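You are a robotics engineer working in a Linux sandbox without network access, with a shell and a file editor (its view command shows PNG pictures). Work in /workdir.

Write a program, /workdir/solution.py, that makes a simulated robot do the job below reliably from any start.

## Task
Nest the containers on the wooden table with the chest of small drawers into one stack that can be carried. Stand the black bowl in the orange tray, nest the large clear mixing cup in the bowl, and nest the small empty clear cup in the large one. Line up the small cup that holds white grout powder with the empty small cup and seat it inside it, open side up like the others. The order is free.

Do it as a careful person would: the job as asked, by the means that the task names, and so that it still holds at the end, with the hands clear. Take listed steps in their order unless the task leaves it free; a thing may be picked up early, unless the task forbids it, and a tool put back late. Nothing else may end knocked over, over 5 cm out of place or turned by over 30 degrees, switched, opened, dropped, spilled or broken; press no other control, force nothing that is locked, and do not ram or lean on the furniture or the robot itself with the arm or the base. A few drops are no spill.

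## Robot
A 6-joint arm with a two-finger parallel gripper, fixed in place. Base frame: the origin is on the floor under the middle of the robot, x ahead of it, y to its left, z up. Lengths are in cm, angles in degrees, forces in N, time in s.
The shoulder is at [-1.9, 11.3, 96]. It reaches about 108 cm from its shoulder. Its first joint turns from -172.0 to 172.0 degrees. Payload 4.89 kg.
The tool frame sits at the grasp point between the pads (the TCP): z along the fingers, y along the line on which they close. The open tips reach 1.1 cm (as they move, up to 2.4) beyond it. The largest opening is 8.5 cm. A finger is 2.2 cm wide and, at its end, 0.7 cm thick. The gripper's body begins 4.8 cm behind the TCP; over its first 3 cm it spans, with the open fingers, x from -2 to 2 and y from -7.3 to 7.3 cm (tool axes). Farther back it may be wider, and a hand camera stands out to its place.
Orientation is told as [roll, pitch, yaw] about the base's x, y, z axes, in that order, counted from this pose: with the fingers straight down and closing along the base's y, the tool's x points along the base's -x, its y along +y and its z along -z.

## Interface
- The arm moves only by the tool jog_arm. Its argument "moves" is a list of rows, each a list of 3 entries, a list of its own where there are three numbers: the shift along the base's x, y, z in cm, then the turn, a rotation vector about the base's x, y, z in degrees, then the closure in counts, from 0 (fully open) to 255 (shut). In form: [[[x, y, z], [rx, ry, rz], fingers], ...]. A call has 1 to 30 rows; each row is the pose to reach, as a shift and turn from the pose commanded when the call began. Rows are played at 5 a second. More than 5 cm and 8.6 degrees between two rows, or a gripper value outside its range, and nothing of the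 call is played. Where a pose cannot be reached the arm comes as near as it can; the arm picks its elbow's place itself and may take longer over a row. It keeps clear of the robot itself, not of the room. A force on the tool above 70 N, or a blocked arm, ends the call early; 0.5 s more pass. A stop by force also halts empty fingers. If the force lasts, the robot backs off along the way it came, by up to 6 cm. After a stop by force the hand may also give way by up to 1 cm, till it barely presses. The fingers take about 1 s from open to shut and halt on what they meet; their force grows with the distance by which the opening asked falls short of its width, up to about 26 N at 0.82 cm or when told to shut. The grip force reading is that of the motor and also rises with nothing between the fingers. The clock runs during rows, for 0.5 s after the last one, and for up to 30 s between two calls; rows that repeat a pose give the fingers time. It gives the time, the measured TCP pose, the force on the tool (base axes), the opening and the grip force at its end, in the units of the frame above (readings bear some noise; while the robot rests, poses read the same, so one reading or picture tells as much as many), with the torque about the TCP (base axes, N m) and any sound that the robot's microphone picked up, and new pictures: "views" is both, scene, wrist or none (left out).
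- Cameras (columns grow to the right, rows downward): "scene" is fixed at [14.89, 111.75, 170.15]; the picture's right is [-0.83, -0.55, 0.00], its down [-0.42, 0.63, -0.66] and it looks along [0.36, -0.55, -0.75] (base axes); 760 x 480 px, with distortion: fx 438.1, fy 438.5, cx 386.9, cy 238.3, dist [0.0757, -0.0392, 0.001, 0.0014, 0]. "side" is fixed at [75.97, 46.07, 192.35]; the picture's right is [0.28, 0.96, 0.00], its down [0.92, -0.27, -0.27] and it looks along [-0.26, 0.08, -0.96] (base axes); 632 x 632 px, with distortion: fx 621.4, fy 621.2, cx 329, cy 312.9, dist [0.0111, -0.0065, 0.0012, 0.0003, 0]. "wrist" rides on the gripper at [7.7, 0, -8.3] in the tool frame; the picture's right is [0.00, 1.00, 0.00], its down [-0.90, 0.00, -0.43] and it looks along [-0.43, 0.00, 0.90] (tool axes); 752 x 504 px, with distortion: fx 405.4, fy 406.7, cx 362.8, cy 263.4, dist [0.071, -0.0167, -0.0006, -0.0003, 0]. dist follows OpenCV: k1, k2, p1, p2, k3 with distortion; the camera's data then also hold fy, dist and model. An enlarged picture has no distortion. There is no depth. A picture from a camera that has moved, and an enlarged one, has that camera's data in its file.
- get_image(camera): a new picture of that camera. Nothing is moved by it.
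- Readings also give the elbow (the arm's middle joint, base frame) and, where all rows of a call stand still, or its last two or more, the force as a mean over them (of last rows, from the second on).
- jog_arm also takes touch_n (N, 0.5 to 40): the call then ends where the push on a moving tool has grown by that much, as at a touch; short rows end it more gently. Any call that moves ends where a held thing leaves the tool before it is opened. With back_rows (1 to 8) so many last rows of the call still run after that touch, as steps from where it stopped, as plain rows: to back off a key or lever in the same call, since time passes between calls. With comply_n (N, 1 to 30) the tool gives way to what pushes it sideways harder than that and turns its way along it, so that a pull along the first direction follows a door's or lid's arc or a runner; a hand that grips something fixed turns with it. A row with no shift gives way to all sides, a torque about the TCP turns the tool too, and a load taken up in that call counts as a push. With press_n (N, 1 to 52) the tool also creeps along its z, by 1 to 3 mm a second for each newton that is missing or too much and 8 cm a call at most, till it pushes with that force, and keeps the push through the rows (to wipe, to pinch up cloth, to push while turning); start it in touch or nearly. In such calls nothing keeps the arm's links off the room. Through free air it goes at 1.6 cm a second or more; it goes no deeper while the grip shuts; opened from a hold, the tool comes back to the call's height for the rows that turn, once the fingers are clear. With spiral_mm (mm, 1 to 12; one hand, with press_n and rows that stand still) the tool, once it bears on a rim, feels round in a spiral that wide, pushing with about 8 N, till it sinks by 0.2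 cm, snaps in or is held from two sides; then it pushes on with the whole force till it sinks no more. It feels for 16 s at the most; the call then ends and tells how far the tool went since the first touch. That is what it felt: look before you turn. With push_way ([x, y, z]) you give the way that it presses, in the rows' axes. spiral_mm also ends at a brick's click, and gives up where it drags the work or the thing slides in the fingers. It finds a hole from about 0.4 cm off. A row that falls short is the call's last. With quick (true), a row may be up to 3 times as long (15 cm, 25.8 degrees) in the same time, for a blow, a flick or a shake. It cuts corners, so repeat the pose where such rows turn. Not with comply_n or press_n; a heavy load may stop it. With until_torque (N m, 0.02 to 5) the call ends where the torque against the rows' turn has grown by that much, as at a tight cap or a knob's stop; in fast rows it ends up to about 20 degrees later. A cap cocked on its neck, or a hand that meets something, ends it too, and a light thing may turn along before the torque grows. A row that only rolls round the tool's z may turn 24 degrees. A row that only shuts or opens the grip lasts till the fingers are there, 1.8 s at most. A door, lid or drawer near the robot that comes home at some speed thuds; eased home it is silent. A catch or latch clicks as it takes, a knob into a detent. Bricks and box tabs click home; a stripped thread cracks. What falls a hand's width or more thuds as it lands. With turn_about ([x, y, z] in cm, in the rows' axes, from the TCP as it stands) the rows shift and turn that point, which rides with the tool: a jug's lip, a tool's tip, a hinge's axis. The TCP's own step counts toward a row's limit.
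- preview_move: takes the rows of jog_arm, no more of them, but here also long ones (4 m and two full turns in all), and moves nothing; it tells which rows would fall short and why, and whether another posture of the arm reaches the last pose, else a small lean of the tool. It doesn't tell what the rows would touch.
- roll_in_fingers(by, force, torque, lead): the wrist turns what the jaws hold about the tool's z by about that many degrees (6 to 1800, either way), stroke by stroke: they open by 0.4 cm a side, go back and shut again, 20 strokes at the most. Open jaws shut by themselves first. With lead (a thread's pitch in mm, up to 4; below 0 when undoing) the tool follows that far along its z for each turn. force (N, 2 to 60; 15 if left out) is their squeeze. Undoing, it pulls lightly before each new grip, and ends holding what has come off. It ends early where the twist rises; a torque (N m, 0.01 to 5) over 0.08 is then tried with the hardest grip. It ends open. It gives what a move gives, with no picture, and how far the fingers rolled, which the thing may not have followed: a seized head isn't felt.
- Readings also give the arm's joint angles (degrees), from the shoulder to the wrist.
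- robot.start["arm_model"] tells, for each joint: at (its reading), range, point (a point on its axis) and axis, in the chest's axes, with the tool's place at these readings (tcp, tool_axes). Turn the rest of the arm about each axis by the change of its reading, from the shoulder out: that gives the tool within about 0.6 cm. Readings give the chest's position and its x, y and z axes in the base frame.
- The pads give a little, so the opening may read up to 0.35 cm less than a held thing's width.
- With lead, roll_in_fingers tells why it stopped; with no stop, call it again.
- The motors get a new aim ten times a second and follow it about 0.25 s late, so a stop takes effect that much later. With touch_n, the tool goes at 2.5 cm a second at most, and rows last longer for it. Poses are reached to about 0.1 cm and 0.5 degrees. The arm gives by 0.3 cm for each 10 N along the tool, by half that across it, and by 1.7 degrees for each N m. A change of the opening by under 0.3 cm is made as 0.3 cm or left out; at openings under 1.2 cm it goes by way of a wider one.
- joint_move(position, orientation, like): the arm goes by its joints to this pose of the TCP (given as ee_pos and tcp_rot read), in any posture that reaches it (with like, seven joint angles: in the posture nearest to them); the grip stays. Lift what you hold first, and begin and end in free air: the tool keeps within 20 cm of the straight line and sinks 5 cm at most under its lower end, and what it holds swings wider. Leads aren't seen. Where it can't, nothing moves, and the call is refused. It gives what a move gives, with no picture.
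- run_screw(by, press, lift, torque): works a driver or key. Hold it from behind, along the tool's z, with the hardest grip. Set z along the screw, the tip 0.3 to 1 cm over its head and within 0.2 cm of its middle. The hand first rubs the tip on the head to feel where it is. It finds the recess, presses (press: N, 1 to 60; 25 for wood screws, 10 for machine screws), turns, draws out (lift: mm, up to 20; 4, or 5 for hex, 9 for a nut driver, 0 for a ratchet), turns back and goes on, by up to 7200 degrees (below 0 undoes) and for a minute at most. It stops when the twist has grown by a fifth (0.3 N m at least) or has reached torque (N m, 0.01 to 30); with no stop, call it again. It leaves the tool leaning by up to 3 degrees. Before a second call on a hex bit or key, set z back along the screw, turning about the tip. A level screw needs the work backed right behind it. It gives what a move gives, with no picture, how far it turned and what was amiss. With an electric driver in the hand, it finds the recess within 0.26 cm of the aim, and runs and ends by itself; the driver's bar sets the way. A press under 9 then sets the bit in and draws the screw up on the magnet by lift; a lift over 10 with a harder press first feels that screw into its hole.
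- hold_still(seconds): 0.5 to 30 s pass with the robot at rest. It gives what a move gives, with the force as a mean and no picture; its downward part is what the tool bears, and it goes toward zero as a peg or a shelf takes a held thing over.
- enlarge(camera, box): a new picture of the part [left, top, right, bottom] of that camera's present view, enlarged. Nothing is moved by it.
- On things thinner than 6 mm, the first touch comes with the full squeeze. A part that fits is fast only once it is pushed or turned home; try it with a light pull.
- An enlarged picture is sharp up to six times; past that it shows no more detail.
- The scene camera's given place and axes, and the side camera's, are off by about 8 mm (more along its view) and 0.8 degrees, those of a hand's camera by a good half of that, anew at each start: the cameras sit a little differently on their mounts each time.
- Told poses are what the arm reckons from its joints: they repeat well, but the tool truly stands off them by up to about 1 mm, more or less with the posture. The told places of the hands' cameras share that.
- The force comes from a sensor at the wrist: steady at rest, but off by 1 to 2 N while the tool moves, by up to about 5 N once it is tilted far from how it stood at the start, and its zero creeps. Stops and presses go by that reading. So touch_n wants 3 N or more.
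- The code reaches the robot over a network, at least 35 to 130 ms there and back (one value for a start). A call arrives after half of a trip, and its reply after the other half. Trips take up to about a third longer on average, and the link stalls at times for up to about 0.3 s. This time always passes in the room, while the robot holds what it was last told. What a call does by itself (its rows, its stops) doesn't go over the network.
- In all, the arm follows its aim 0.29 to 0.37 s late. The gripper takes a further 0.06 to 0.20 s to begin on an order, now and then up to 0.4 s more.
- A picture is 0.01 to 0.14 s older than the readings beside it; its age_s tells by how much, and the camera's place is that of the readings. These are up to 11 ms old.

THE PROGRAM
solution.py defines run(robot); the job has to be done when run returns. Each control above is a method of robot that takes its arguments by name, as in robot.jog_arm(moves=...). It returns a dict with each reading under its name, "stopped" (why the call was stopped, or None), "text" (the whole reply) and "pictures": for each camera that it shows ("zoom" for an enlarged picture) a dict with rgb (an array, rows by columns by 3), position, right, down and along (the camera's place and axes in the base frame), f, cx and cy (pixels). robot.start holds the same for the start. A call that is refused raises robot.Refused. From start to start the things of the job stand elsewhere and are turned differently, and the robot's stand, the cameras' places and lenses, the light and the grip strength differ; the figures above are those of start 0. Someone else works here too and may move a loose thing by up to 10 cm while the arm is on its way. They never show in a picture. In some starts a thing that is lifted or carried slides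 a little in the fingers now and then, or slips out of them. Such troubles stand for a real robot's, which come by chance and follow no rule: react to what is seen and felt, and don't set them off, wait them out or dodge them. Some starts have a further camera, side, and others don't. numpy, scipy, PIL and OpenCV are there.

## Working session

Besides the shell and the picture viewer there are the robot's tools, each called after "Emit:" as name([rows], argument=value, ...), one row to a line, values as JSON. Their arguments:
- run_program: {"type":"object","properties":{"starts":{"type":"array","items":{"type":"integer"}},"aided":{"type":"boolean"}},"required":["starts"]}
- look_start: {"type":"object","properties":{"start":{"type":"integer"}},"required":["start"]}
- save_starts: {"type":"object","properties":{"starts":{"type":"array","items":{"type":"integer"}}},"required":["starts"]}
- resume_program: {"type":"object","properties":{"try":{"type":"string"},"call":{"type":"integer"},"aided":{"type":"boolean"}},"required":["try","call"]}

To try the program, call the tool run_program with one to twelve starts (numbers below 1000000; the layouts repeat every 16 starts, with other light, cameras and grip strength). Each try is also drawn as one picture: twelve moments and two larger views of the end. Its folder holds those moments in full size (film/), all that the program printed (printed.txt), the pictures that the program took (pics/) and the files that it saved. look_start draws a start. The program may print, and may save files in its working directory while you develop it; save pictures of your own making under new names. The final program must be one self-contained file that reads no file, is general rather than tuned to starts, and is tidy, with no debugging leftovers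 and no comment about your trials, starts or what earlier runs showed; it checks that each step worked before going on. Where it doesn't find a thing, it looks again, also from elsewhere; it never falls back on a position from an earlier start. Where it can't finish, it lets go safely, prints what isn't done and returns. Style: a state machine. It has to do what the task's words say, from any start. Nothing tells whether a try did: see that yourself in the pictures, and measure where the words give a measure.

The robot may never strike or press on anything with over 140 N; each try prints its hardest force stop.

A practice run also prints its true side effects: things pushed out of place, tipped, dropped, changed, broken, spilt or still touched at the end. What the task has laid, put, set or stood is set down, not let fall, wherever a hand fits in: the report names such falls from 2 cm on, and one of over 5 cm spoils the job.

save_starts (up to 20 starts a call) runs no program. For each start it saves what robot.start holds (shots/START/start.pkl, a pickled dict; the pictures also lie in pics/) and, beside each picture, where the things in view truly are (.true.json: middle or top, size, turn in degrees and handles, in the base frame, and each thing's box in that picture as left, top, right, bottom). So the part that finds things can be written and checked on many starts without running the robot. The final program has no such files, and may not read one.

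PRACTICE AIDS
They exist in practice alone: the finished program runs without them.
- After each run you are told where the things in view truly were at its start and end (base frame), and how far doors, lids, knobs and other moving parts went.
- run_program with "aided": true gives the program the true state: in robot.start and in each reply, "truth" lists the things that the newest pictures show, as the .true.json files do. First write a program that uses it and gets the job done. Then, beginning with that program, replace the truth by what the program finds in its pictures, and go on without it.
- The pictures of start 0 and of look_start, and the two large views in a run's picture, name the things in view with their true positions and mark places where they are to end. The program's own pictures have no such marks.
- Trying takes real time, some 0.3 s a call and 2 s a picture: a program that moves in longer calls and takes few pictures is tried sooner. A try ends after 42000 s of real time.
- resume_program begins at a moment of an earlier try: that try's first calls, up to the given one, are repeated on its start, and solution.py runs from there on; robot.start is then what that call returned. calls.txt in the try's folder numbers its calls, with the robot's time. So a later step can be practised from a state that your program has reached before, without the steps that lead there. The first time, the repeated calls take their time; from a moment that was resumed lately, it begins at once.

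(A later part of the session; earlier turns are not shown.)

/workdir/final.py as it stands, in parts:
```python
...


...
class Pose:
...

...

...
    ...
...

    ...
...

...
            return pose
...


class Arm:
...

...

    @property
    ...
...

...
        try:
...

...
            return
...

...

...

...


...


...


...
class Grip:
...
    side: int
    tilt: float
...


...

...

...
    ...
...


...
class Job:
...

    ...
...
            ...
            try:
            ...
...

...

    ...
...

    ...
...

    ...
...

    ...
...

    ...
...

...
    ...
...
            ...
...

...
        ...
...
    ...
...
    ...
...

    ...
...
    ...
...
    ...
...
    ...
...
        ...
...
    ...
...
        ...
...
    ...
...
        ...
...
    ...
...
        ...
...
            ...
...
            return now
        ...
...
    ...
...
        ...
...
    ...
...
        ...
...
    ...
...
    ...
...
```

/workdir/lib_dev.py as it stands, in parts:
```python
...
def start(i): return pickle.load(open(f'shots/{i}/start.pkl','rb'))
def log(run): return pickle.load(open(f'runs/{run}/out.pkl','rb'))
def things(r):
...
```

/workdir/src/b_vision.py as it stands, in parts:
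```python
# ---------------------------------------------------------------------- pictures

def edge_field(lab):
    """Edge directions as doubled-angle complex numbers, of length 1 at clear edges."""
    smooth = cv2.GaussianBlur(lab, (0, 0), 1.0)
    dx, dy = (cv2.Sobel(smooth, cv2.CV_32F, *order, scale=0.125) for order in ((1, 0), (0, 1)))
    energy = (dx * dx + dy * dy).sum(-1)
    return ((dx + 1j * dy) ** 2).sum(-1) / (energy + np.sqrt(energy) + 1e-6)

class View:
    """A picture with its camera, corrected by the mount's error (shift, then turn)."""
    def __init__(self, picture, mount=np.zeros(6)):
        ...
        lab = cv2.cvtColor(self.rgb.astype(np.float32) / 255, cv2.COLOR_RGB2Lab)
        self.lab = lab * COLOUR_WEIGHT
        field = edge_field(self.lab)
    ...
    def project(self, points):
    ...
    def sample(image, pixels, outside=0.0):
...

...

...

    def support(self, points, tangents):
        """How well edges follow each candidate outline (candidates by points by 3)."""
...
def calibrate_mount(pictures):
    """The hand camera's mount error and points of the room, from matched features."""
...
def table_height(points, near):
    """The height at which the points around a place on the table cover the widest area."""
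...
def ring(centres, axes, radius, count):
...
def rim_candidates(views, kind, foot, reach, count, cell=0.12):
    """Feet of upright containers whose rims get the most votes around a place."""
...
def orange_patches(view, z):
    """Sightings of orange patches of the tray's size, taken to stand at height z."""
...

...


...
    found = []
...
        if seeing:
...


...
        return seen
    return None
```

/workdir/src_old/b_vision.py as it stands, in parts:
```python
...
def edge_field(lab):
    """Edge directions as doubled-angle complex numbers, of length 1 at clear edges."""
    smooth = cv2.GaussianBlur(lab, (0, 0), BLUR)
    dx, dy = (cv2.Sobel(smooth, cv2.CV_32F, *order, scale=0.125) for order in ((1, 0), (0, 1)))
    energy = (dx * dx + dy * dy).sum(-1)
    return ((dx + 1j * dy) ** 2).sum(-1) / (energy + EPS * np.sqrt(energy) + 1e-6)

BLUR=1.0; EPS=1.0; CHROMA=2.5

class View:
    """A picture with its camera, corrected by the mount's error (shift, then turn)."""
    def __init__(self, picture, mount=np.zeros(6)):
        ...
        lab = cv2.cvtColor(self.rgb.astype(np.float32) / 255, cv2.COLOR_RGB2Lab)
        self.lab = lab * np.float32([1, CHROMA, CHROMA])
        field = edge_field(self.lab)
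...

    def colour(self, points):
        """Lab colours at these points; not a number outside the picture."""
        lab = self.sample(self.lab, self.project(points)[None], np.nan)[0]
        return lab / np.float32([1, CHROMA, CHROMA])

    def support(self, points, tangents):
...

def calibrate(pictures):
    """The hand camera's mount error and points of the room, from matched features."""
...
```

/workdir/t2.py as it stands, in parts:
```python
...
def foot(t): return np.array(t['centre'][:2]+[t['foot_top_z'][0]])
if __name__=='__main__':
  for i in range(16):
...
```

```bash
cd /workdir && cp -r src src_old && cat > src/a_head.py <<'EOF'
"""Nest tray, bowl, mixing cup, empty cup and powder cup into one stack.

The hand camera is calibrated from a short sweep over the table. Each container is
then found by its outline, taken, measured in the hand, lowered until it is felt to
land, and checked in new pictures. Lengths are in cm and angles in degrees.
"""
from dataclasses import dataclass, replace
from enum import Enum, auto
from itertools import combinations, product

import cv2
import numpy as np
from scipy.ndimage import maximum_filter
from scipy.optimize import least_squares
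from scipy.signal import fftconvolve
from scipy.spatial.transform import Rotation

UP = np.array([0.0, 0.0, 1.0])

# The arm and its hand.
ARM_BASE = np.array([6.0, 0.0, 96.0])
WRIST_TO_TCP, WRIST_ASIDE, WRIST_STEP = 24.2, 13.4, 10.0
MAX_STRETCH, MAX_LAST_JOINT = 80.3, 172.0
CAMERA_IN_TOOL = np.array([7.7, 0.0, -8.3])
CAMERA_AIM = np.array([-0.43, 0.0, 0.903])
FULL_OPENING = 8.5
MAX_ROWS = 28

# The containers.
TRAY_SIZE = np.array([16.0, 13.0])
TRAY_HEIGHT = 2.5
FLOOR_THICKNESS = 0.4
POWDER_HEIGHT, POWDER_RADIUS = 3.7, 3.12
USUAL_TABLE_HEIGHT = 88.0

# Share of an outline that edges must follow before a thing counts as seen.
CLEARLY_SEEN, PARTLY_SEEN = 0.38, 0.25
COLOUR_WEIGHT = np.float32([1.0, 2.5, 2.5])

CARRY_HEIGHT = 3.0
HEADROOM = 1.5
TOUCH_FORCE = 4.0
MAX_TROUBLES = 12


@dataclass(frozen=True)
class Kind:
    """A round container that widens from its foot to its rim."""
    name: str
    rim: float
    base: float
    height: float
    wall: float
    seat: float  # height of its foot over the foot of the container that takes it
    play: float  # how far off that container's axis it may stand
    gap: float  # how far over its seat it may be let go
    grip_depth: float
    openings: tuple  # of the fingers: to come over it, to hold it, to let it go

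    @property
    def taper(self):
        return (self.rim - self.base) / self.height


BOWL = Kind("black bowl", 7.5, 5.25, 7.6, 0.3, FLOOR_THICKNESS, 2.5, 0.9, 2.6, (2.8, 0, 1.8))
MIXING = Kind("large cup", 5.0, 4.0, 10.0, 0.2, FLOOR_THICKNESS, 1.6, 0.9, 2.2, (2.8, 0, 1.5))
EMPTY = Kind("small empty cup", 3.7, 3.0, 8.0, 0.2, FLOOR_THICKNESS, 1.3, 1.6, 1.4, (2.8, 0, 1.0))
POWDER = Kind("cup of powder", 3.7, 3.0, 8.0, 0.2, 4.3, 0.7, 0.8, 1.7, (8.5, 6.5, 8.5))
ORDER = (BOWL, MIXING, EMPTY, POWDER)


class Trouble(Exception):
    """A step did not go as planned."""


@dataclass(frozen=True)
class Sighting:
    """Where a thing is, and how well the pictures support that (0 to 1)."""
    foot: np.ndarray
    axis: np.ndarray
    support: float
    yaw: float = 0.0

    @property
    def tilt(self):
        return np.degrees(np.arccos(min(self.axis[2], 1.0)))


def unit(vectors):
    return vectors / np.linalg.norm(vectors, axis=-1, keepdims=True)


def level(angle):
    """The level unit vector at this angle from the base's x."""
    angle = np.radians(angle)
    return np.stack([np.cos(angle), np.sin(angle), np.zeros_like(angle)], axis=-1)


def apart(a, b):
    """Level distance between points."""
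    return np.linalg.norm((a - b)[..., :2], axis=-1)


def at_height(point, z):
    return np.array([point[0], point[1], z])


def azimuth(point):
    return np.degrees(np.arctan2(point[1] - ARM_BASE[1], point[0] - ARM_BASE[0]))


def polar(radius, angle, z):
    return at_height(ARM_BASE + radius * level(angle), z)


def best_of(sightings):
    return max(sightings, key=lambda seen: seen.support, default=None)


EOF
python3 - <<'EOF'
s=open('/workdir/src/b_vision.py').read()
s=s.replace("cv2.GaussianBlur(lab, (0, 0), BLUR)","cv2.GaussianBlur(lab, (0, 0), 1.0)")
s=s.replace("energy + EPS * np.sqrt(energy)","energy + np.sqrt(energy)")
s=s.replace("\nBLUR=1.0; EPS=1.0; CHROMA=2.5\n","\n")
s=s.replace("lab * np.float32([1, CHROMA, CHROMA])","lab * COLOUR_WEIGHT")
s=s.replace('''    def colour(self, points):
        """Lab colours at these points; not a number outside the picture."""
        lab = self.sample(self.lab, self.project(points)[None], np.nan)[0]
        return lab / np.float32([1, CHROMA, CHROMA])
''','''    def shows(self, point, margin=25):
        pixel, size = self.project(point), np.array(self.rgb.shape[1::-1])
        return bool(np.all((pixel > margin) & (pixel < size - margin)))

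    def lightness(self, points):
        return np.median(self.sample(self.lab, self.project(points))[..., 0])
''')
s=s.rstrip()+'''


def looks_like(views, kind, seen):
    """Only the bowl is dark inside, and only the cup of powder shows a filling."""
    middle, axis = (seen.foot + POWDER_HEIGHT * seen.axis)[None], seen.axis[None]
    dark = np.mean([view.lightness(ring(middle, axis, 2.0, 24)[0]) for view in views]) < 25
    filled = np.mean([view.support(*ring(middle, axis, POWDER_RADIUS, 48)) for view in views]) > 0.33
    return dark if kind is BOWL else not dark and filled == (kind is POWDER)


def find_standing(views, kind, near, reach):
    """The best sighting of a container that stands on the table around a place."""
    found = []
    for foot in rim_candidates(views, kind, near, reach, 4 + len(views) * 2):
        seeing = [view for view in views if view.shows(foot + kind.height * UP)]
        if seeing:
            seen = fit_container(seeing, kind, foot, (0.25, 0, 0))
            if seen.support > CLEARLY_SEEN and looks_like(seeing, kind, seen):
                found.append(seen)
    return best_of(found)


def find_nested(views, kind, seat, reach):
    """The best sighting of a container whose foot is near this seat in the stack."""
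    seen = best_of([fit_container(views, kind, foot, (0.2, 0.25, 0), nested=True)
                    for foot in rim_candidates(views, kind, seat, reach, 3)])
    if seen and seen.support > PARTLY_SEEN and abs(seen.foot[2] - seat[2]) < 0.6:
        return seen
    return None


'''
open('/workdir/src/b_vision.py','w').write(s)
EOF
cat > src/c_arm.py <<'EOF'
# ---------------------------------------------------------------------- the arm

def hand_axes(heading, tilt, lean=0.0, spin=0.0):
    """Fingers down and tilted along the heading, the camera on their outer side."""
    turn = Rotation.from_euler("ZXY", [heading, -lean, -tilt], degrees=True)
    return (turn * Rotation.from_euler("z", spin, degrees=True)).as_matrix() @ np.diag([1, -1, -1])


@dataclass(frozen=True)
class Pose:
    """The tool's place, and its axes as columns."""
    place: np.ndarray
    axes: np.ndarray

    def shifted(self, by):
        return Pose(self.place + by, self.axes)

    def to_base(self, seen):
        return replace(seen, foot=self.place + self.axes @ seen.foot, axis=self.axes @ seen.axis)

    def to_tool(self, seen):
        return replace(seen, foot=(seen.foot - self.place) @ self.axes, axis=seen.axis @ self.axes)

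    def way_to(self, other):
        """The shift and the rotation vector that lead to another pose."""
        turn = Rotation.from_matrix(other.axes @ self.axes.T)
        return other.place - self.place, turn.as_rotvec(degrees=True)

    @property
    def heading(self):
        return np.degrees(np.arctan2(self.axes[0, 1], -self.axes[1, 1]))

    @property
    def along_pads(self):
        """The steepest way up that stays in the plane of the pads."""
        closing = self.axes[:, 1]
        return unit(UP - closing[2] * closing)

    @property
    def reachable(self):
        x, _, z = self.axes.T
        wrist = self.place - WRIST_TO_TCP * z
        out = level(azimuth(wrist) - np.degrees(np.arcsin(WRIST_ASIDE / apart(wrist, ARM_BASE))))
        fifth = unit(np.cross(z, np.cross(UP, out)))
        end = wrist - WRIST_STEP * fifth - ARM_BASE
        last_joint = 180 - np.degrees(np.arctan2(x @ np.cross(fifth, z), x @ fifth))
        return np.hypot(end @ out, end[2]) < MAX_STRETCH and last_joint < MAX_LAST_JOINT


def viewing_pose(point, distance, least_tilt):
    """The steepest reachable pose from which the hand camera looks at a point."""
    for tilt in range(least_tilt, 76, 3):
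        axes = hand_axes(azimuth(point) + 3, tilt)
        pose = Pose(point - axes @ (CAMERA_IN_TOOL + distance * CAMERA_AIM), axes)
        if pose.reachable:
            return pose
    raise Trouble("the place to look at is out of reach")


class Arm:
    """Straight moves, the fingers and the hand camera."""

    def __init__(self, robot):
        self.robot = robot
        self.reply = robot.start
        self.closure = 0
        self.mount = np.zeros(6)

    @property
    def pose(self):
        turn = Rotation.from_euler("xyz", self.reply["tcp_rot"], degrees=True)
        return Pose(np.array(self.reply["ee_pos"]), turn.as_matrix() @ np.diag([-1, 1, -1]))

    @property
    def opening(self):
        return self.reply["grip_width"]

    def play(self, shift, turn, shares, **options):
        rows = [[(share * shift).tolist(), (share * turn).tolist(), self.closure] for share in shares]
        try:
            self.reply = self.robot.jog_arm(moves=rows, views="none", **options)
        except self.robot.Refused as refusal:
            raise Trouble(f"a move was refused ({refusal})")

    def move(self, goal, stride=4.0):
        """Go straight to a pose, easing in and out, at most a stride for each row."""
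        shift, turn = self.pose.way_to(goal)
        count = int(1.5 * max(np.linalg.norm(shift) / stride, np.linalg.norm(turn) / 8)) + 1
        if count > MAX_ROWS:
            half = Rotation.from_rotvec(turn / 2, degrees=True).as_matrix()
            self.move(Pose(self.pose.place + shift / 2, half @ self.pose.axes), stride)
            self.move(goal, stride)
            return
        times = np.minimum(np.arange(1, count + 3) / count, 1)
        self.play(shift, turn, times * times * (3 - 2 * times))
        if self.reply["stopped"]:
            raise Trouble(f"a move was stopped ({self.reply['stopped']})")
        shift, turn = self.pose.way_to(goal)
        if np.linalg.norm(shift) > 0.8 or np.linalg.norm(turn) > 3:
            raise Trouble("the arm fell short of a pose")

    def feel(self, shift, stride):
        """Shift slowly; tells whether something stopped the hand on the way."""
        count = min(int(np.linalg.norm(shift) / stride) + 1, MAX_ROWS)
        self.play(shift, np.zeros(3), np.arange(1, count + 1) / count, touch_n=TOUCH_FORCE)
        return bool(self.reply["stopped"])

    def set_opening(self, opening):
        self.closure = round(255 * (1 - opening / FULL_OPENING))
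        self.play(np.zeros(3), np.zeros(3), np.ones(4))

    def picture(self, camera="wrist"):
        return self.robot.get_image(camera=camera)["pictures"][camera]

    def view(self):
        return View(self.picture(), self.mount)


# ---------------------------------------------------------------------- grips

@dataclass(frozen=True)
class Obstacle:
    """An upright cylinder on the table."""
    top: np.ndarray
    radius: float

    def clearance(self, points):
        return np.maximum(apart(points, self.top) - self.radius, points[:, 2] - self.top[2]).min()


def hand_points(opening):
    """Points on the fingers, the body and the camera, in the tool's frame."""
    pad = opening / 2
    corners = [(1.1, pad + 0.7, 2.2), (1.5, pad + 2.2, -1.0), (2.0, pad + 3.5, -3.0),
               (2.0, pad + 4.5, -4.8), (4.0, 4.0, -9.0)]
    points = [(a * x, b * y, z) for x, y, z in corners for a in (-1, 1) for b in (-1, 0, 1)]
    return np.array(points + [CAMERA_IN_TOOL + [2, side, 1] for side in (-4, 0, 4)])


def grip_pose(kind, foot, side, swing, tilt):
    """The pose that pinches the wall on the left (1) or right (-1), or spans the rim (0)."""
    heading = azimuth(foot) + swing
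    axes = hand_axes(heading, tilt, side * np.degrees(np.arctan(kind.taper)))
    above, below = 0.45 * kind.grip_depth, 0.55 * kind.grip_depth
    radius = kind.rim - kind.wall - above * kind.taper
    middle = foot + side * radius * level(heading + 90) + (kind.height - above) * UP
    tip = 2.4 if side else 1.4
    return Pose(middle + axes[:, 2] * (below / np.cos(np.radians(tilt)) - tip), axes)


@dataclass(frozen=True)
class Grip:
    """How a container is held, and how the hand is swung to take it and to place it."""
    side: int
    tilt: float
    swing: float
    final_swing: float


def choose_grip(kind, foot, seat, entry, obstacles):
    """The steepest grip that reaches both ends of the way and keeps clear of the rest."""
    points = hand_points(kind.openings[0])
    swings = (3, -3, -15, -30, -45)

    def reaches(foot, rise, side, swing, tilt):
        pose = grip_pose(kind, foot, side, swing, tilt)
        return pose.reachable and pose.shifted(rise * UP).reachable

    options = []
    for side, swing, tilt in product((0,) if kind is POWDER else (1, -1), swings, range(30, 52, 2)):
        finals = [final for final in swings if reaches(seat, entry + 1, side, final, tilt)]
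        if finals and reaches(foot, entry + 1, side, swing, tilt):
            pose = grip_pose(kind, foot, side, swing, tilt)
            room = min(obstacle.clearance(pose.place + points @ pose.axes.T) for obstacle in obstacles)
            cost = tilt + 0.1 * abs(swing) + (side < 0) + 20 * max(1.5 - room, 0)
            options.append((cost, Grip(side, tilt, swing, finals[0])))
    if not options:
        raise Trouble(f"no grip on the {kind.name} is within reach")
    return min(options, key=lambda option: option[0])[1]


EOF
cat > src/d_job.py <<'EOF'
# ---------------------------------------------------------------------- the job

class State(Enum):
    CALIBRATE = auto()
    SURVEY = auto()
    CHECK_STACK = auto()
    LOCATE = auto()
    GRASP = auto()
    CARRY = auto()
    ALIGN = auto()
    LOWER = auto()
    RELEASE = auto()
    RECOVER = auto()
    RETREAT = auto()
    END = auto()


class Job:
    """The state machine: each state is a method that returns the next state."""

    def __init__(self, robot):
        self.arm = Arm(robot)
        self.cameras = [name for name in ("side", "scene") if name in robot.start["pictures"]]
        self.table = USUAL_TABLE_HEIGHT
        self.calibrated = False
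        self.tray = None
        self.row_side = 0  # the way round the base in which the containers stand from the tray
        self.stack = []  # sightings of the nested containers, from the bowl up
        self.released = 0  # how many containers may be in the stack
        self.standing = {}  # sightings of the containers on the table
        self.grip = None
        self.held = None  # sighting of the held container, in the tool's frame
        self.misses = 0
        self.troubles = 0

    def run(self):
        state = State.CALIBRATE
        while state is not State.END:
            try:
                state = getattr(self, state.name.lower())()
            except Trouble as trouble:
                print(f"{state.name.lower()}: {trouble}")
                self.troubles += 1
                if state is State.RETREAT or self.troubles > MAX_TROUBLES + 2:
                    break
                state = State.RECOVER
        self.report()

    def report(self):
        hosts = ["orange tray"] + [kind.name for kind in ORDER]
        for kind, host in list(zip(ORDER, hosts))[len(self.stack):]:
            print(f"Not done: the {kind.name} is not in the {host}.")
        if len(self.stack) == len(ORDER):
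            print("Done: all containers are nested in one stack.")

    # What is known.

    @property
    def kind(self):
        """The container whose turn it is."""
        return ORDER[len(self.stack)]

    @property
    def host(self):
        """The sighting of the thing that takes the next container."""
        return self.stack[-1] if self.stack else self.tray

    @property
    def seat(self):
        """Where the next container's foot belongs."""
        seat = self.host.foot + self.kind.seat * UP
        if self.kind is EMPTY and self.grip:
            # The outer finger needs room between this cup and the large one.
            seat = seat + 0.45 * level(azimuth(seat) + self.grip.final_swing - 70 * self.grip.side)
        return seat

    @property
    def pile(self):
        """The stack as an obstacle."""
        tops = [seen.foot[2] + kind.height for kind, seen in zip(ORDER, self.stack)]
        top = max(tops, default=self.table + TRAY_HEIGHT)
        return Obstacle(at_height(self.host.foot, top), np.linalg.norm(TRAY_SIZE) / 2)

    @property
    def neighbours(self):
        return [Obstacle(seen.foot + kind.height * UP, kind.rim)
                for kind, seen in self.standing.items() if kind is not self.kind]

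    # Looking.

    def look_at(self, foot, oblique=False):
        point = at_height(foot, self.table + 9)
        self.arm.move(viewing_pose(point, 28, 59) if oblique else viewing_pose(point, 24, 32))
        return self.arm.view()

    def tray_from_afar(self):
        """The tray as the fixed cameras show it, to within a few centimetres."""
        return best_of([patch for name in self.cameras
                        for patch in orange_patches(View(self.arm.picture(name)), self.table)])

    def sweep(self, stations):
        """Pictures from stations given by their angle from the tray, radius, height and tilt."""
        pictures = []
        for angle, radius, height, tilt in stations:
            angle = azimuth(self.tray.foot) + self.row_side * angle
            self.arm.move(Pose(polar(radius, angle, self.table + height), hand_axes(angle + 3, tilt)))
            pictures.append(self.arm.picture())
        return pictures

    def find_containers(self, pictures):
        views = [View(picture, self.arm.mount) for picture in pictures]
        middle = polar(80, azimuth(self.tray.foot) + 25 * self.row_side, self.table)
        for kind in ORDER[len(self.stack):]:
            seen = find_standing(views, kind, middle, 55)
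            if seen:
                self.standing[kind] = seen

    def measure_tray(self):
        guess = self.tray
        for oblique in (False, True):
            view = self.look_at(guess.foot, oblique)
            patch = best_of(orange_patches(view, self.table)) or guess
            seen = fit_tray([view], patch, 0.4)
            if seen.support > 2 * CLEARLY_SEEN:
                return seen
            guess = self.tray_from_afar() or patch
        raise Trouble("the tray is not to be seen")

    def measure_held(self):
        """Measure how the container sits in the fingers; returns the picture for more."""
        self.require_hold()
        view, pose = self.arm.view(), self.arm.pose
        guess = pose.to_base(self.held)
        seen = best_of([fit_container([view], self.kind, guess.foot, spread, guess.axis)
                        for spread in ((0.15, 0.15, 1.5), (0.5, 0.5, 5.0))])
        if seen.support < PARTLY_SEEN:
            raise Trouble(f"the {self.kind.name} is not to be seen in the fingers")
        self.held = pose.to_tool(seen)
        return view

    def host_in_place(self, view):
        """Whether the stack still stands where it was measured."""
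        if not self.stack:
            seen, known = fit_tray([view], self.tray, 0.3), self.tray
        else:
            known = self.stack[0]
            seen = fit_container([view], BOWL, known.foot, (0.3, 0, 0))
        return seen.support > 0.15 and apart(seen.foot, known.foot) < 0.6

    # Holding.

    @property
    def holding(self):
        return self.held is not None and self.arm.opening > self.kind.openings[1] + 0.3

    def require_hold(self):
        if not self.holding:
            raise Trouble(f"the {self.kind.name} is not in the fingers")

    @property
    def held_foot(self):
        return self.arm.pose.to_base(self.held).foot

    def bring_to(self, foot, swing=None, stride=2.5):
        """Move the held container's foot to a place, standing it upright on the way."""
        pose = self.arm.pose
        righting = Rotation.from_rotvec(np.cross(pose.to_base(self.held).axis, UP))
        axes = righting.as_matrix() @ pose.axes
        if swing is not None:
            turn = azimuth(foot) + swing - Pose(foot, axes).heading
            axes = Rotation.from_euler("z", turn, degrees=True).as_matrix() @ axes
        self.arm.move(Pose(foot - axes @ self.held.foot, axes), stride)
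        self.require_hold()

    def height_for(self, start, end):
        """The height of the held container's foot that clears all between two places."""
        way = np.linspace(start, end, 30)
        tops = [obstacle.top[2] + HEADROOM for obstacle in self.neighbours + [self.pile]
                if apart(way, obstacle.top).min() < obstacle.radius + self.kind.rim + 1]
        return max(tops + [self.table + CARRY_HEIGHT])

    def let_go(self):
        self.arm.set_opening(self.kind.openings[2])
        self.held = None
        self.withdraw()

    def withdraw(self):
        """Draw the fingers up along the wall until they are over the rims around them."""
        pose = self.arm.pose
        self.arm.move(pose.shifted((self.kind.grip_depth + 3) * pose.along_pads), stride=1.0)
        self.grip = None

    # The states.

    def calibrate(self):
        """Turn the hand toward the table, and learn the camera's mount and the table's height."""
        start = self.arm.pose
        angle = azimuth(start.place)
        self.arm.move(Pose(polar(60, angle, 125), start.axes))
        self.arm.move(Pose(polar(60, angle, 125), hand_axes(angle + 90, 0)))
        self.tray = self.tray_from_afar()
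        if not self.tray:
            raise Trouble("the fixed cameras do not show the tray")
        self.row_side = -1
        facing = azimuth(self.tray.foot) + 20 * self.row_side
        self.arm.move(Pose(polar(62, (angle + facing) / 2, 124), hand_axes((angle + facing) / 2 + 90, 0)))
        pictures = []
        for radius, angle, tilt, spin in ((66, facing, 25, 120), (68, facing + 10, 28, 60)):
            self.arm.move(Pose(polar(radius, angle, 122), hand_axes(angle, tilt, spin=spin)))
            pictures.append(self.arm.picture())
        row = self.sweep([(0, 60, 34, 55), (20, 56, 34, 58), (42, 60, 34, 55), (24, 72, 30, 38)])
        self.arm.mount, points = calibrate_mount(pictures + row)
        self.table = table_height(points, self.tray.foot) or self.table
        self.tray = replace(self.tray, foot=at_height(self.tray.foot, self.table))
        self.calibrated = True
        self.find_containers(row)
        return State.CHECK_STACK

    def survey(self):
        """Look for the missing container from a wider row of places."""
        radius, tilt = ((58, 52), (66, 42), (52, 58))[self.troubles % 3]
        self.find_containers(self.sweep([(angle, radius, 32, tilt) for angle in (-12, 6, 24, 42, 58)]))
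        if self.kind not in self.standing:
            raise Trouble(f"the {self.kind.name} is not to be seen standing on the table")
        return State.LOCATE

    def check_stack(self):
        """See from two sides which containers sit properly in the tray and in each other."""
        self.stack = []
        if self.released:
            views = [self.look_at(self.tray.foot, oblique) for oblique in (True, False)]
            bowl = find_nested(views, BOWL, self.tray.foot + BOWL.seat * UP, 14)
            if bowl:
                tray = fit_tray(views[:1], replace(self.tray, foot=at_height(bowl.foot, self.table)), 0.8)
                if tray.support > PARTLY_SEEN and apart(tray.foot, bowl.foot) < BOWL.play:
                    self.tray, self.stack = tray, [bowl]
            while 0 < len(self.stack) < self.released:
                seen = find_nested(views, self.kind, self.seat, self.kind.play)
                if not seen:
                    break
                self.stack.append(seen)
        for kind in ORDER[:len(self.stack)]:
            self.standing.pop(kind, None)
        if not self.stack:
            self.tray = self.measure_tray()
        return State.RETREAT if len(self.stack) == len(ORDER) else State.LOCATE

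    def locate(self):
        """Measure the next container from close by, following it if it has been moved."""
        known = self.standing.pop(self.kind, None)
        if not known:
            return State.SURVEY
        seen = find_standing([self.look_at(known.foot)], self.kind, known.foot, 16)
        if not seen:
            raise Trouble(f"the {self.kind.name} is no longer where it was")
        self.standing[self.kind] = seen
        return State.GRASP if apart(seen.foot, known.foot) < 4 else State.LOCATE

    def grasp(self):
        """Bring the fingers down over the rim, looking again on the way, and shut them."""
        kind, arm = self.kind, self.arm
        entry = self.pile.top[2] + HEADROOM - self.seat[2]
        seen = self.standing[kind]
        grip = choose_grip(kind, seen.foot, self.seat, entry, self.neighbours + [self.pile])

        def look_again():
            now = fit_container([arm.view()], kind, seen.foot, (0.25, 0, 0))
            if now.support < PARTLY_SEEN or apart(now.foot, seen.foot) > 0.5:
                raise Trouble(f"the {kind.name} has moved")
            return now

        arm.set_opening(kind.openings[0])
        pose = grip_pose(kind, seen.foot, grip.side, grip.swing, grip.tilt)
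        arm.move(pose.shifted((kind.grip_depth + 2.5) * pose.along_pads))
        seen = look_again()
        self.grip = grip
        pose = grip_pose(kind, seen.foot, grip.side, grip.swing, grip.tilt)
        if arm.feel(pose.place - arm.pose.place, stride=0.5):
            raise Trouble("the fingers met something on their way down")
        arm.move(pose)
        seen = look_again()
        arm.set_opening(kind.openings[1])
        self.held = arm.pose.to_tool(seen)
        self.require_hold()
        self.misses = 0
        return State.CARRY

    def carry(self):
        """Carry the container low over the table, and raise it only near the stack."""
        start, goal = self.held_foot, self.seat
        back = unit(at_height(start - goal, 0))
        near = goal + back * min(apart(start, goal), self.pile.radius + self.kind.rim + 10)
        height = self.height_for(start, near)
        self.arm.move(self.arm.pose.shifted((height - start[2]) * UP), stride=1.5)
        self.measure_held()
        self.bring_to(at_height(near, height), self.grip.final_swing)
        height = self.height_for(near, goal)
        self.bring_to(at_height(near, height))
        self.bring_to(at_height(goal + back * (self.kind.rim + 6), height), self.grip.final_swing)
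        if not self.host_in_place(self.measure_held()):
            raise Trouble("the stack has moved")
        return State.ALIGN

    def align(self):
        """Hold the container upright right over its seat."""
        over = at_height(self.seat, self.pile.top[2] + HEADROOM)
        self.bring_to(over, self.grip.final_swing)
        if not self.host_in_place(self.measure_held()):
            raise Trouble("the stack has moved")
        for _ in range(2):
            self.bring_to(over)
        return State.LOWER

    def lower(self):
        """Lower the container until it is felt to land, and see that this is at its seat."""
        landed = False
        for depth, stride in ((1.2, 0.2 if self.kind is POWDER else 0.4), (-1.0, 0.15)):
            landed = landed or self.arm.feel((self.seat[2] + depth - self.held_foot[2]) * UP, stride)
        self.require_hold()
        if landed and self.held_foot[2] - self.seat[2] < self.kind.gap:
            return State.RELEASE
        self.misses += 1
        self.arm.move(self.arm.pose.shifted((self.pile.top[2] + HEADROOM - self.held_foot[2]) * UP), 1.0)
        if self.misses > 3:
            raise Trouble(f"the {self.kind.name} does not reach its seat")
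        return State.ALIGN

    def release(self):
        self.released = len(self.stack) + 1
        self.let_go()
        return State.CHECK_STACK

    def recover(self):
        """Set down what is held, free the hand, and begin the step again or give up."""
        if self.holding:
            home, foot = self.standing[self.kind].foot, self.held_foot
            if apart(home, foot) > 1:
                height = self.height_for(foot, home)
                self.arm.move(self.arm.pose.shifted(max(height - foot[2], 0) * UP), stride=1.5)
                self.bring_to(at_height(home, height), self.grip.swing)
            self.arm.feel((self.table - 1.5 - self.held_foot[2]) * UP, stride=0.3)
        if self.held:
            self.released = len(self.stack) + 1
            self.let_go()
        elif self.grip:
            self.withdraw()
        if self.troubles > MAX_TROUBLES:
            return State.RETREAT
        return State.CHECK_STACK if self.calibrated else State.CALIBRATE

    def retreat(self):
        """Take the hand up and back from the table."""
        angle = azimuth(self.arm.pose.place)
        self.arm.move(Pose(polar(62, angle, self.table + 34), self.arm.pose.axes))
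        return State.END


def run(robot):
    Job(robot).run()
EOF
sed -i 's/^def calibrate(pictures)/def calibrate_mount(pictures)/' src/b_vision.py
cat > src/z_dev.py <<'EOF'


# ===== development shim (not part of the final program)
import pickle as _pk, time as _tm
_NAME={BOWL:'grout bowl',MIXING:'mixing cup',EMPTY:'empty paint cup',POWDER:'cup of grout powder'}
_LOG=[]; _T={}; _CUR=['start']
def _f(v): return '['+' '.join('%.2f'%x for x in v)+']'
def _note(name,k,r):
    tr=r.get('truth') or []
    for t in (tr['things'] if isinstance(tr,dict) else tr):
        n=t['name']
        if n in _NAME.values() or 'tray' in n:
            if n in _T and np.linalg.norm(np.array(_T[n]['centre'])-t['centre'])>1 and not (_JOB and _JOB[0].held is not None and _NAME[_JOB[0].kind]==n):
                print('   !! moved',n,_T[n]['centre'],'->',t['centre'],'tilt',t['tilt'],'call',len(_LOG)+1)
            _T[n]=t
    _LOG.append((_CUR[0],name,{a:b for a,b in k.items() if a!='moves'},r))
    if name=='jog_arm' and (r['stopped'] or 'out of reach' in r['text']): print('   call',len(_LOG),'stop:',r['stopped'],r['text'][-150:].replace('\n',' ') if not r['stopped'] else '',_f(r['contact_force']))
class _Spy:
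    def __init__(s,robot): s._r=robot; s.start=robot.start; s.Refused=robot.Refused
    def __getattr__(s,name):
        def call(**k):
            r=getattr(s._r,name)(**k); _note(name,k,r); return r
        return call
def _cmp(kind,s):
    out='%s sup %.2f foot %s tilt %.1f'%(kind.name if kind else 'tray',s.support,_f(s.foot),s.tilt)
    t=_T.get(_NAME[kind] if kind else 'empty hardware tray')
    if t: out+=' | err %s true tilt %s'%(_f(s.foot+(kind.height if kind else 2.5)/2*s.axis-t['centre']),t['tilt'])
    return out
_JOB=[]
def _wrap(name,after):
    f=getattr(Job,name)
    def g(self,*a,**k):
        if name.upper() in State.__members__:
            _CUR[0]=name; print('%s  (call %d, t=%.0f)'%(name.upper(),len(_LOG),self.arm.reply['time']))
        r=f(self,*a,**k)
        if after: after(self,r)
        return r
    setattr(Job,name,g)
def _st(j,r):
    for k,s in j.standing.items(): print('   ',_cmp(k,s))
def _sk(j,r):
    print('   ',_cmp(None,j.tray))
    for k,s in zip(ORDER,j.stack): print('   ',_cmp(k,s))
_AFTER={'calibrate':lambda j,r:(print('    mount',_f(j.arm.mount),'table %.2f'%j.table,'side',j.row_side),_st(j,r)),'survey':_st,'check_stack':_sk,
 'locate':lambda j,r:j.kind in j.standing and print('   ',_cmp(j.kind,j.standing[j.kind])),
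 'grasp':lambda j,r:print('   ',j.grip,'width',j.arm.opening,'force',j.arm.reply['gripper_force']),
 'lower':lambda j,r:print('    foot-seat',_f(j.held_foot-j.seat))}
for _s in State:
    if _s is not State.END: _wrap(_s.name.lower(),_AFTER.get(_s.name.lower()))
_wrap('measure_held',lambda j,r:print('    held',_cmp(j.kind,j.arm.pose.to_base(j.held)),'in tool',_f(j.held.foot),'w',j.arm.opening))
_ft=fit_tray; _fc=fit_container
def _hip(self,view,f=Job.host_in_place):
    global fit_tray,fit_container
    got=[]
    fit_tray=lambda *a,**k:(got.append((None,_ft(*a,**k))),got[-1][1])[1]
    fit_container=lambda *a,**k:(got.append((a[1],_fc(*a,**k))),got[-1][1])[1]
    try: r=f(self,view)
    finally: fit_tray,fit_container=_ft,_fc
    for k,s in got: print('    host',r,_cmp(k,s))
    return r
Job.host_in_place=_hip
def run(robot):
    j=Job(_Spy(robot)); _JOB[:]=[j]
    try: j.run()
    finally:
        for e in _LOG:
            for p in e[3].get('pictures',{}).values():
                p['png']=cv2.imencode('.png',p.pop('rgb'))[1]
        _pk.dump(dict(log=_LOG,mount=j.arm.mount,table=j.table),open('out.pkl','wb'))
EOF
cat > build.sh <<'EOF'
#!/bin/bash
cd /workdir
cat src/[a-d]_*.py > final.py
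if [ "$1" = dev ]; then cat final.py src/z_dev.py > solution.py; else cp final.py solution.py; fi
python3 -c "import ast;ast.parse(open('solution.py').read())" && wc -l solution.py
EOF
chmod +x build.sh && ./build.sh dev && python3 -c "import solution" ; df -h /workdir | tail -1; du -sh runs
```

```text
986 solution.py
/dev/vda        252G  2.0G   80G   3% /
573M	runs
```

Emit:
run_program(starts=[0], aided=true)

```text
start 0: the program ran to its end; ended at 243 s after 126 calls; force stops 0; side effects: none; picture: runs/007_start0/film.png
truly, at the start (base frame, cm): grout bowl middle [57.7, 72.7, 91.8], turned 138.0 degrees; empty hardware tray middle [41.4, 88.2, 89.2], turned 178.0 degrees; mixing cup middle [64.4, 59.0, 93.0], turned 45.0 degrees; empty paint cup middle [70.5, 48.0, 92.0], turned 76.0 degrees; cup of grout powder middle [80.1, 42.9, 92.0], turned -45.0 degrees
truly, at the end (base frame, cm): grout bowl middle [41.1, 88.1, 92.2], turned 152.0 degrees; empty hardware tray middle [41.8, 87.9, 89.2], turned 179.0 degrees; mixing cup middle [41.2, 87.8, 93.8], turned 78.0 degrees; empty paint cup middle [49.6, 70.0, 92.0], turned 111.0 degrees; cup of grout powder middle [41.5, 88.4, 93.2], turned 4.0 degrees
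truly, parts that move: old hardware drawer slides from 0 (shut) to 160 (open) mm: 0 at the start, 0 to 0 on the way, 0 at the end; tees drawer slides from 0 (shut) to 160 (open) mm: 0 at the start, 0 to 0 on the way, 0 at the end; braces drawer slides from 0 (shut) to 160 (open) mm: 0 at the start, 0 to 0 on the way, 0 at the end; red nuts drawer slides from 0 (shut) to 160 (open) mm: 0 at the start, 0 to 0 on the way, 0 at the end; brass hinges drawer slides from 0 (shut) to 160 (open) mm: 0 at the start, 0 to 0 on the way, 0 at the end; dowels drawer slides from 0 (shut) to 160 (open) mm: 0 at the start, 0 to 0 on the way, 0 at the end; crimp rings drawer slides from 0 (shut) to 160 (open) mm: 0 at the start, 0 to 0 on the way, 0 at the end; black hinges drawer slides from 0 (shut) to 160 (open) mm: 0 at the start, 0 to 0 on the way, 0 at the end
tilt 0.0 | err [-0.26 0.30 0.04] true tilt 0
    black bowl sup 0.70 foot [40.99 88.25 88.32] tilt 0.0 | err [-0.11 0.05 -0.08] true tilt 0
    large cup sup 0.68 foot [41.01 88.36 88.82] tilt 0.0 | err [-0.09 0.06 0.02] true tilt 0
    small empty cup sup 0.32 foot [40.70 88.24 88.99] tilt 0.0 | err [-16.70 23.24 0.99] true tilt 0
LOCATE  (call 98, t=180)
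    cup of powder sup 0.53 foot [80.05 43.04 87.99] tilt 0.0 | err [-0.05 0.14 -0.01] true tilt 0
GRASP  (call 100, t=187)
    Grip(side=0, tilt=30, swing=3, final_swing=3) width 7.2 force 17.9
CARRY  (call 107, t=198)
    held cup of powder sup 0.45 foot [79.92 43.19 90.57] tilt 0.9 | err [-0.04 0.13 -0.33] true tilt 0 in tool [-3.81 -0.14 6.93] w 7.2
   !! moved empty paint cup [57.4, 65.0, 92.0] -> [49.6, 70.0, 92.0] tilt 0 call 110
    held cup of powder sup 0.47 foot [47.07 81.01 100.55] tilt 1.9 | err [-0.08 0.09 -0.36] true tilt 2 in tool [-3.60 -0.15 6.82] w 7.16
    host True black bowl sup 0.51 foot [41.00 88.17 88.32] tilt 0.0 | err [-0.10 -0.03 -0.08] true tilt 0
ALIGN  (call 113, t=212)
    held cup of powder sup 0.53 foot [40.67 88.33 100.33] tilt 1.7 | err [-0.12 0.01 -0.27] true tilt 0 in tool [-3.52 -0.20 6.81] w 7.16
    host True black bowl sup 0.62 foot [40.93 88.19 88.32] tilt 0.0 | err [-0.17 -0.01 -0.08] true tilt 0
LOWER  (call 117, t=218)
   call 119 stop: stopped in row 15: the force on the tool changed by as much as was asked; the commanded pose now lies on the row's line, as far along as the tool got  [0.20 -0.60 0.10]
    foot-seat [-0.00 -0.04 -0.82]
RELEASE  (call 119, t=229)
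   !! moved mixing cup [40.9, 88.3, 94.1] -> [40.8, 88.3, 98.7] tilt 1 call 121
   !! moved cup of grout powder [40.6, 88.1, 93.5] -> [40.5, 88.2, 98.1] tilt 1 call 121
CHECK_STACK  (call 121, t=233)
   !! moved mixing cup [40.8, 88.3, 98.7] -> [41.2, 87.8, 93.8] tilt 0 call 122
   !! moved cup of grout powder [40.5, 88.2, 98.1] -> [41.5, 88.4, 93.2] tilt 0 call 122
    tray sup 0.51 foot [41.62 88.04 87.99] tilt 0.0 | err [-0.18 0.14 0.04] true tilt 0
    black bowl sup 0.83 foot [40.96 88.19 88.29] tilt 0.0 | err [-0.14 0.09 -0.11] true tilt 0
    large cup sup 0.78 foot [41.05 87.81 88.85] tilt 0.0 | err [-0.15 0.01 0.05] true tilt 0
    small empty cup sup 0.62 foot [41.36 88.40 89.22] tilt 0.0 | err [-8.24 18.40 1.22] true tilt 0
    cup of powder sup 0.36 foot [41.70 87.93 93.28] tilt 0.0 | err [0.20 -0.47 4.08] true tilt 0
RETREAT  (call 125, t=239)
Done: all containers are nested in one stack.
```

```bash
cd /workdir && cat runs/007_start0/printed.txt | cut -c1-190 | head -75
```

```text
CALIBRATE  (call 0, t=0)
    mount [-0.03 0.15 -0.86 -0.30 0.27 0.16] table 87.99 side -1
    black bowl sup 0.87 foot [57.55 72.68 87.99] tilt 0.0 | err [-0.15 -0.02 -0.01] true tilt 0
    large cup sup 0.61 foot [64.38 59.17 87.99] tilt 0.0 | err [-0.02 0.17 -0.01] true tilt 0
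    small empty cup sup 0.56 foot [70.45 48.21 87.99] tilt 0.0 | err [-0.05 0.21 -0.01] true tilt 0
    cup of powder sup 0.53 foot [79.94 43.10 87.99] tilt 0.0 | err [-0.16 0.20 -0.01] true tilt 0
CHECK_STACK  (call 17, t=27)
    tray sup 0.94 foot [41.32 88.27 87.99] tilt 0.0 | err [-0.08 0.07 0.04] true tilt 0
LOCATE  (call 19, t=40)
    black bowl sup 0.85 foot [57.61 72.74 87.99] tilt 0.0 | err [-0.09 0.04 -0.01] true tilt 0
GRASP  (call 21, t=44)
    Grip(side=1, tilt=30, swing=3, final_swing=3) width 0.61 force 25.3
CARRY  (call 28, t=56)
    held black bowl sup 0.44 foot [57.82 72.70 90.86] tilt 2.4 | err [0.05 0.03 -0.34] true tilt 2 in tool [-4.11 5.00 8.02] w 0.61
    held black bowl sup 0.43 foot [50.94 78.82 91.95] tilt 0.2 | err [0.05 0.02 -0.35] true tilt 1 in tool [-4.12 4.99 8.01] w 0.61
    host True tray sup 0.65 foot [41.40 88.20 87.99] tilt 0.0 | err [0.00 -0.00 0.04] true tilt 0
ALIGN  (call 34, t=64)
    held black bowl sup 0.39 foot [41.85 88.16 91.68] tilt 2.3 | err [0.44 0.06 -0.62] true tilt 1 in tool [-4.27 5.43 8.45] w 0.61
    host True tray sup 0.26 foot [41.20 88.35 87.99] tilt 0.0 | err [-0.20 0.15 0.04] true tilt 0
LOWER  (call 38, t=70)
    foot-seat [-0.01 -0.01 3.40]
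ALIGN  (call 41, t=78)
    held black bowl sup 0.46 foot [41.28 88.54 91.89] tilt 2.3 | err [0.32 0.09 -0.61] true tilt 5 in tool [-4.09 5.24 8.60] w 0.53
    host True tray sup 0.25 foot [41.79 88.24 87.99] tilt 0.0 | err [0.19 0.14 0.04] true tilt 0
LOWER  (call 45, t=83)
   call 47 stop: stopped in row 15: the force on the tool changed by as much as was asked; the commanded pose now lies on the row's line, as far along as the tool got  [0.40 0.70 0.30]
    foot-seat [0.02 -0.05 -0.71]
RELEASE  (call 47, t=89)
CHECK_STACK  (call 49, t=94)
    tray sup 0.33 foot [41.33 88.16 87.99] tilt 0.0 | err [-0.47 0.26 0.04] true tilt 0
    black bowl sup 0.68 foot [40.98 88.22 88.32] tilt 0.0 | err [-0.12 0.02 -0.08] true tilt 0
LOCATE  (call 53, t=99)
    large cup sup 0.53 foot [64.34 59.16 87.99] tilt 0.0 | err [-0.06 0.16 -0.01] true tilt 0
GRASP  (call 55, t=103)
    Grip(side=1, tilt=30, swing=3, final_swing=3) width 0.63 force 25.1
CARRY  (call 62, t=115)
    held large cup sup 0.46 foot [64.26 59.07 91.01] tilt 0.3 | err [-0.06 -0.04 -0.19] true tilt 1 in tool [-4.74 3.71 9.16] w 0.63
    held large cup sup 0.46 foot [47.95 79.89 97.53] tilt 1.7 | err [-0.14 0.07 0.03] true tilt 2 in tool [-4.40 3.67 9.19] w 0.61
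    host True black bowl sup 0.69 foot [40.98 88.22 88.32] tilt 0.0 | err [-0.12 0.02 -0.08] true tilt 0
ALIGN  (call 68, t=125)
    held large cup sup 0.51 foot [41.01 88.14 97.22] tilt 0.7 | err [-0.12 0.00 -0.18] true tilt 1 in tool [-4.52 3.75 9.34] w 0.61
    host True black bowl sup 0.44 foot [40.98 88.23 88.32] tilt 0.0 | err [-0.12 0.03 -0.08] true tilt 0
LOWER  (call 72, t=131)
   call 74 stop: stopped in row 12: the force on the tool changed by as much as was asked; the commanded pose now lies on the row's line, as far along as the tool got  [0.60 -0.50 0.90]
    foot-seat [0.03 0.02 -0.01]
RELEASE  (call 74, t=139)
CHECK_STACK  (call 76, t=143)
    tray sup 0.33 foot [41.47 88.02 87.99] tilt 0.0 | err [-0.33 0.12 0.04] true tilt 0
    black bowl sup 0.67 foot [41.00 88.25 88.30] tilt 0.0 | err [-0.10 0.05 -0.10] true tilt 0
    large cup sup 0.67 foot [41.03 88.38 88.82] tilt 0.0 | err [-0.07 0.08 0.02] true tilt 0
LOCATE  (call 80, t=148)
    small empty cup sup 0.51 foot [70.45 48.13 87.99] tilt 0.0 | err [-0.05 0.13 -0.01] true tilt 0
GRASP  (call 82, t=153)
    Grip(side=1, tilt=30, swing=3, final_swing=3) width 0.63 force 25.0
CARRY  (call 89, t=165)
    held small empty cup sup 0.42 foot [70.56 48.03 90.97] tilt 1.6 | err [-0.04 0.07 -0.13] true tilt 2 in tool [-3.84 2.87 8.18] w 0.63
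   call 92 stop: stopped in row 15: the held thing left the tool; the commanded pose is now the measured one  [1.00 -0.20 -0.50]
carry: a move was stopped (stopped in row 15: the held thing left the tool; the commanded pose is now the measured one)
RECOVER  (call 92, t=171)
CHECK_STACK  (call 94, t=175)
    tray sup 0.35 foot [41.54 88.20 87.99] tilt 0.0 | err [-0.26 0.30 0.04] true tilt 0
    black bowl sup 0.70 foot [40.99 88.25 88.32] tilt 0.0 | err [-0.11 0.05 -0.08] true tilt 0
    large cup sup 0.68 foot [41.01 88.36 88.82] tilt 0.0 | err [-0.09 0.06 0.02] true tilt 0
    small empty cup sup 0.32 foot [40.70 88.24 88.99] tilt 0.0 | err [-16.70 23.24 0.99] true tilt 0
LOCATE  (call 98, t=180)
    cup of powder sup 0.53 foot [80.05 43.04 87.99] tilt 0.0 | err [-0.05 0.14 -0.01] true tilt 0
GRASP  (call 100, t=187)
    Grip(side=0, tilt=30, swing=3, final_swing=3) width 7.2 force 17.9
CARRY  (call 107, t=198)
    held cup of powder sup 0.45 foot [79.92 43.19 90.57] tilt 0.9 | err [-0.04 0.13 -0.33] true tilt 0 in tool [-3.81 -0.14 6.93] w 7.2
   !! moved empty paint cup [57.4, 65.0, 92.0] -> [49.6, 70.0, 92.0] tilt 0 call 110
    held cup of powder sup 0.47 foot [47.07 81.01 100.55] tilt 1.9 | err [-0.08 0.09 -0.36] true tilt 2 in tool [-3.60 -0.15 6.82] w 7.16
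    host True black bowl sup 0.51 foot [41.00 88.17 88.32] tilt 0.0 | err [-0.10 -0.03 -0.08] true tilt 0
ALIGN  (call 113, t=212)
    held cup of powder sup 0.53 foot [40.67 88.33 100.33] tilt 1.7 | err [-0.12 0.01 -0.27] true tilt 0 in tool [-3.52 -0.20 6.81] w 7.16
```

View /workdir/runs/007_start0/film.png

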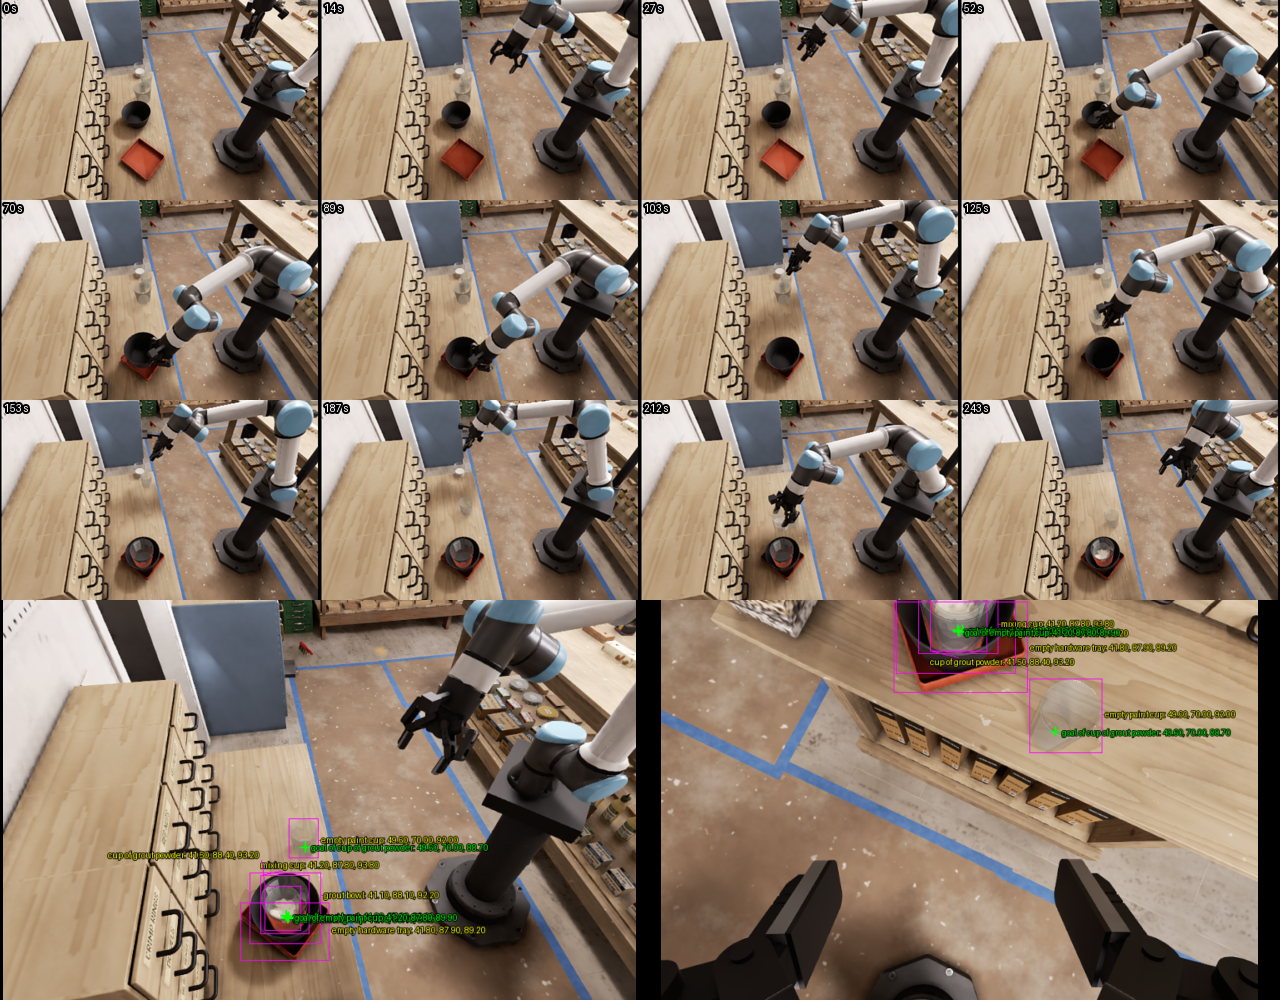

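```bash
cd /workdir && cat > dev.py <<'EOF'
import pickle,glob,sys,time,numpy as np,cv2
import final
from final import *
np.set_printoptions(precision=2,suppress=True,linewidth=200)
NAME={BOWL:'grout bowl',MIXING:'mixing cup',EMPTY:'empty paint cup',POWDER:'cup of grout powder',None:'empty hardware tray'}
def load(run): return pickle.load(open(f'runs/{run}/out.pkl','rb'))
def pic(r,cam='wrist'):
    p=dict(r['pictures'][cam]); p['rgb']=cv2.imdecode(p['png'],1); return p
def things(r):
    tr=r.get('truth') or []
    return {t['name']:t for t in (tr['things'] if isinstance(tr,dict) else tr)}
def montage(ims,path,cols=4,s=.62):
    ims=[cv2.resize(i,(int(752*s),int(504*s)),interpolation=cv2.INTER_AREA) for i in ims]
    while len(ims)%cols: ims.append(0*ims[0])
    cv2.imwrite(path,np.vstack([np.hstack(ims[k:k+cols]) for k in range(0,len(ims),cols)])[...,::-1])
def wrist_calls(D,states=None): return [(i+1,e[0],e[3]) for i,e in enumerate(D['log']) if e[1]=='get_image' and 'wrist' in e[3]['pictures'] and (not states or e[0] in states)]
if __name__=='__main__':
    D=load(sys.argv[1]); W=wrist_calls(D)
    if len(sys.argv)==2: print([(c,s) for c,s,r in W])
    else:
        lo,hi=int(sys.argv[2]),int(sys.argv[3]); ims=[]
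        for c,s,r in W:
            if lo<=c<=hi and (len(sys.argv)<5 or s in sys.argv[4:]):
                im=pic(r)['rgb'].copy(); cv2.putText(im,f'{c} {s}',(8,30),0,1,(255,255,0),2); ims.append(im)
        montage(ims,'/tmp/m.png',cols=4 if len(ims)>6 else 3 if len(ims)>4 else 2,s=.55 if len(ims)>6 else .75)
EOF
python3 dev.py 007_start0 28 98 carry align check_stack
```

```text
(no output)
```

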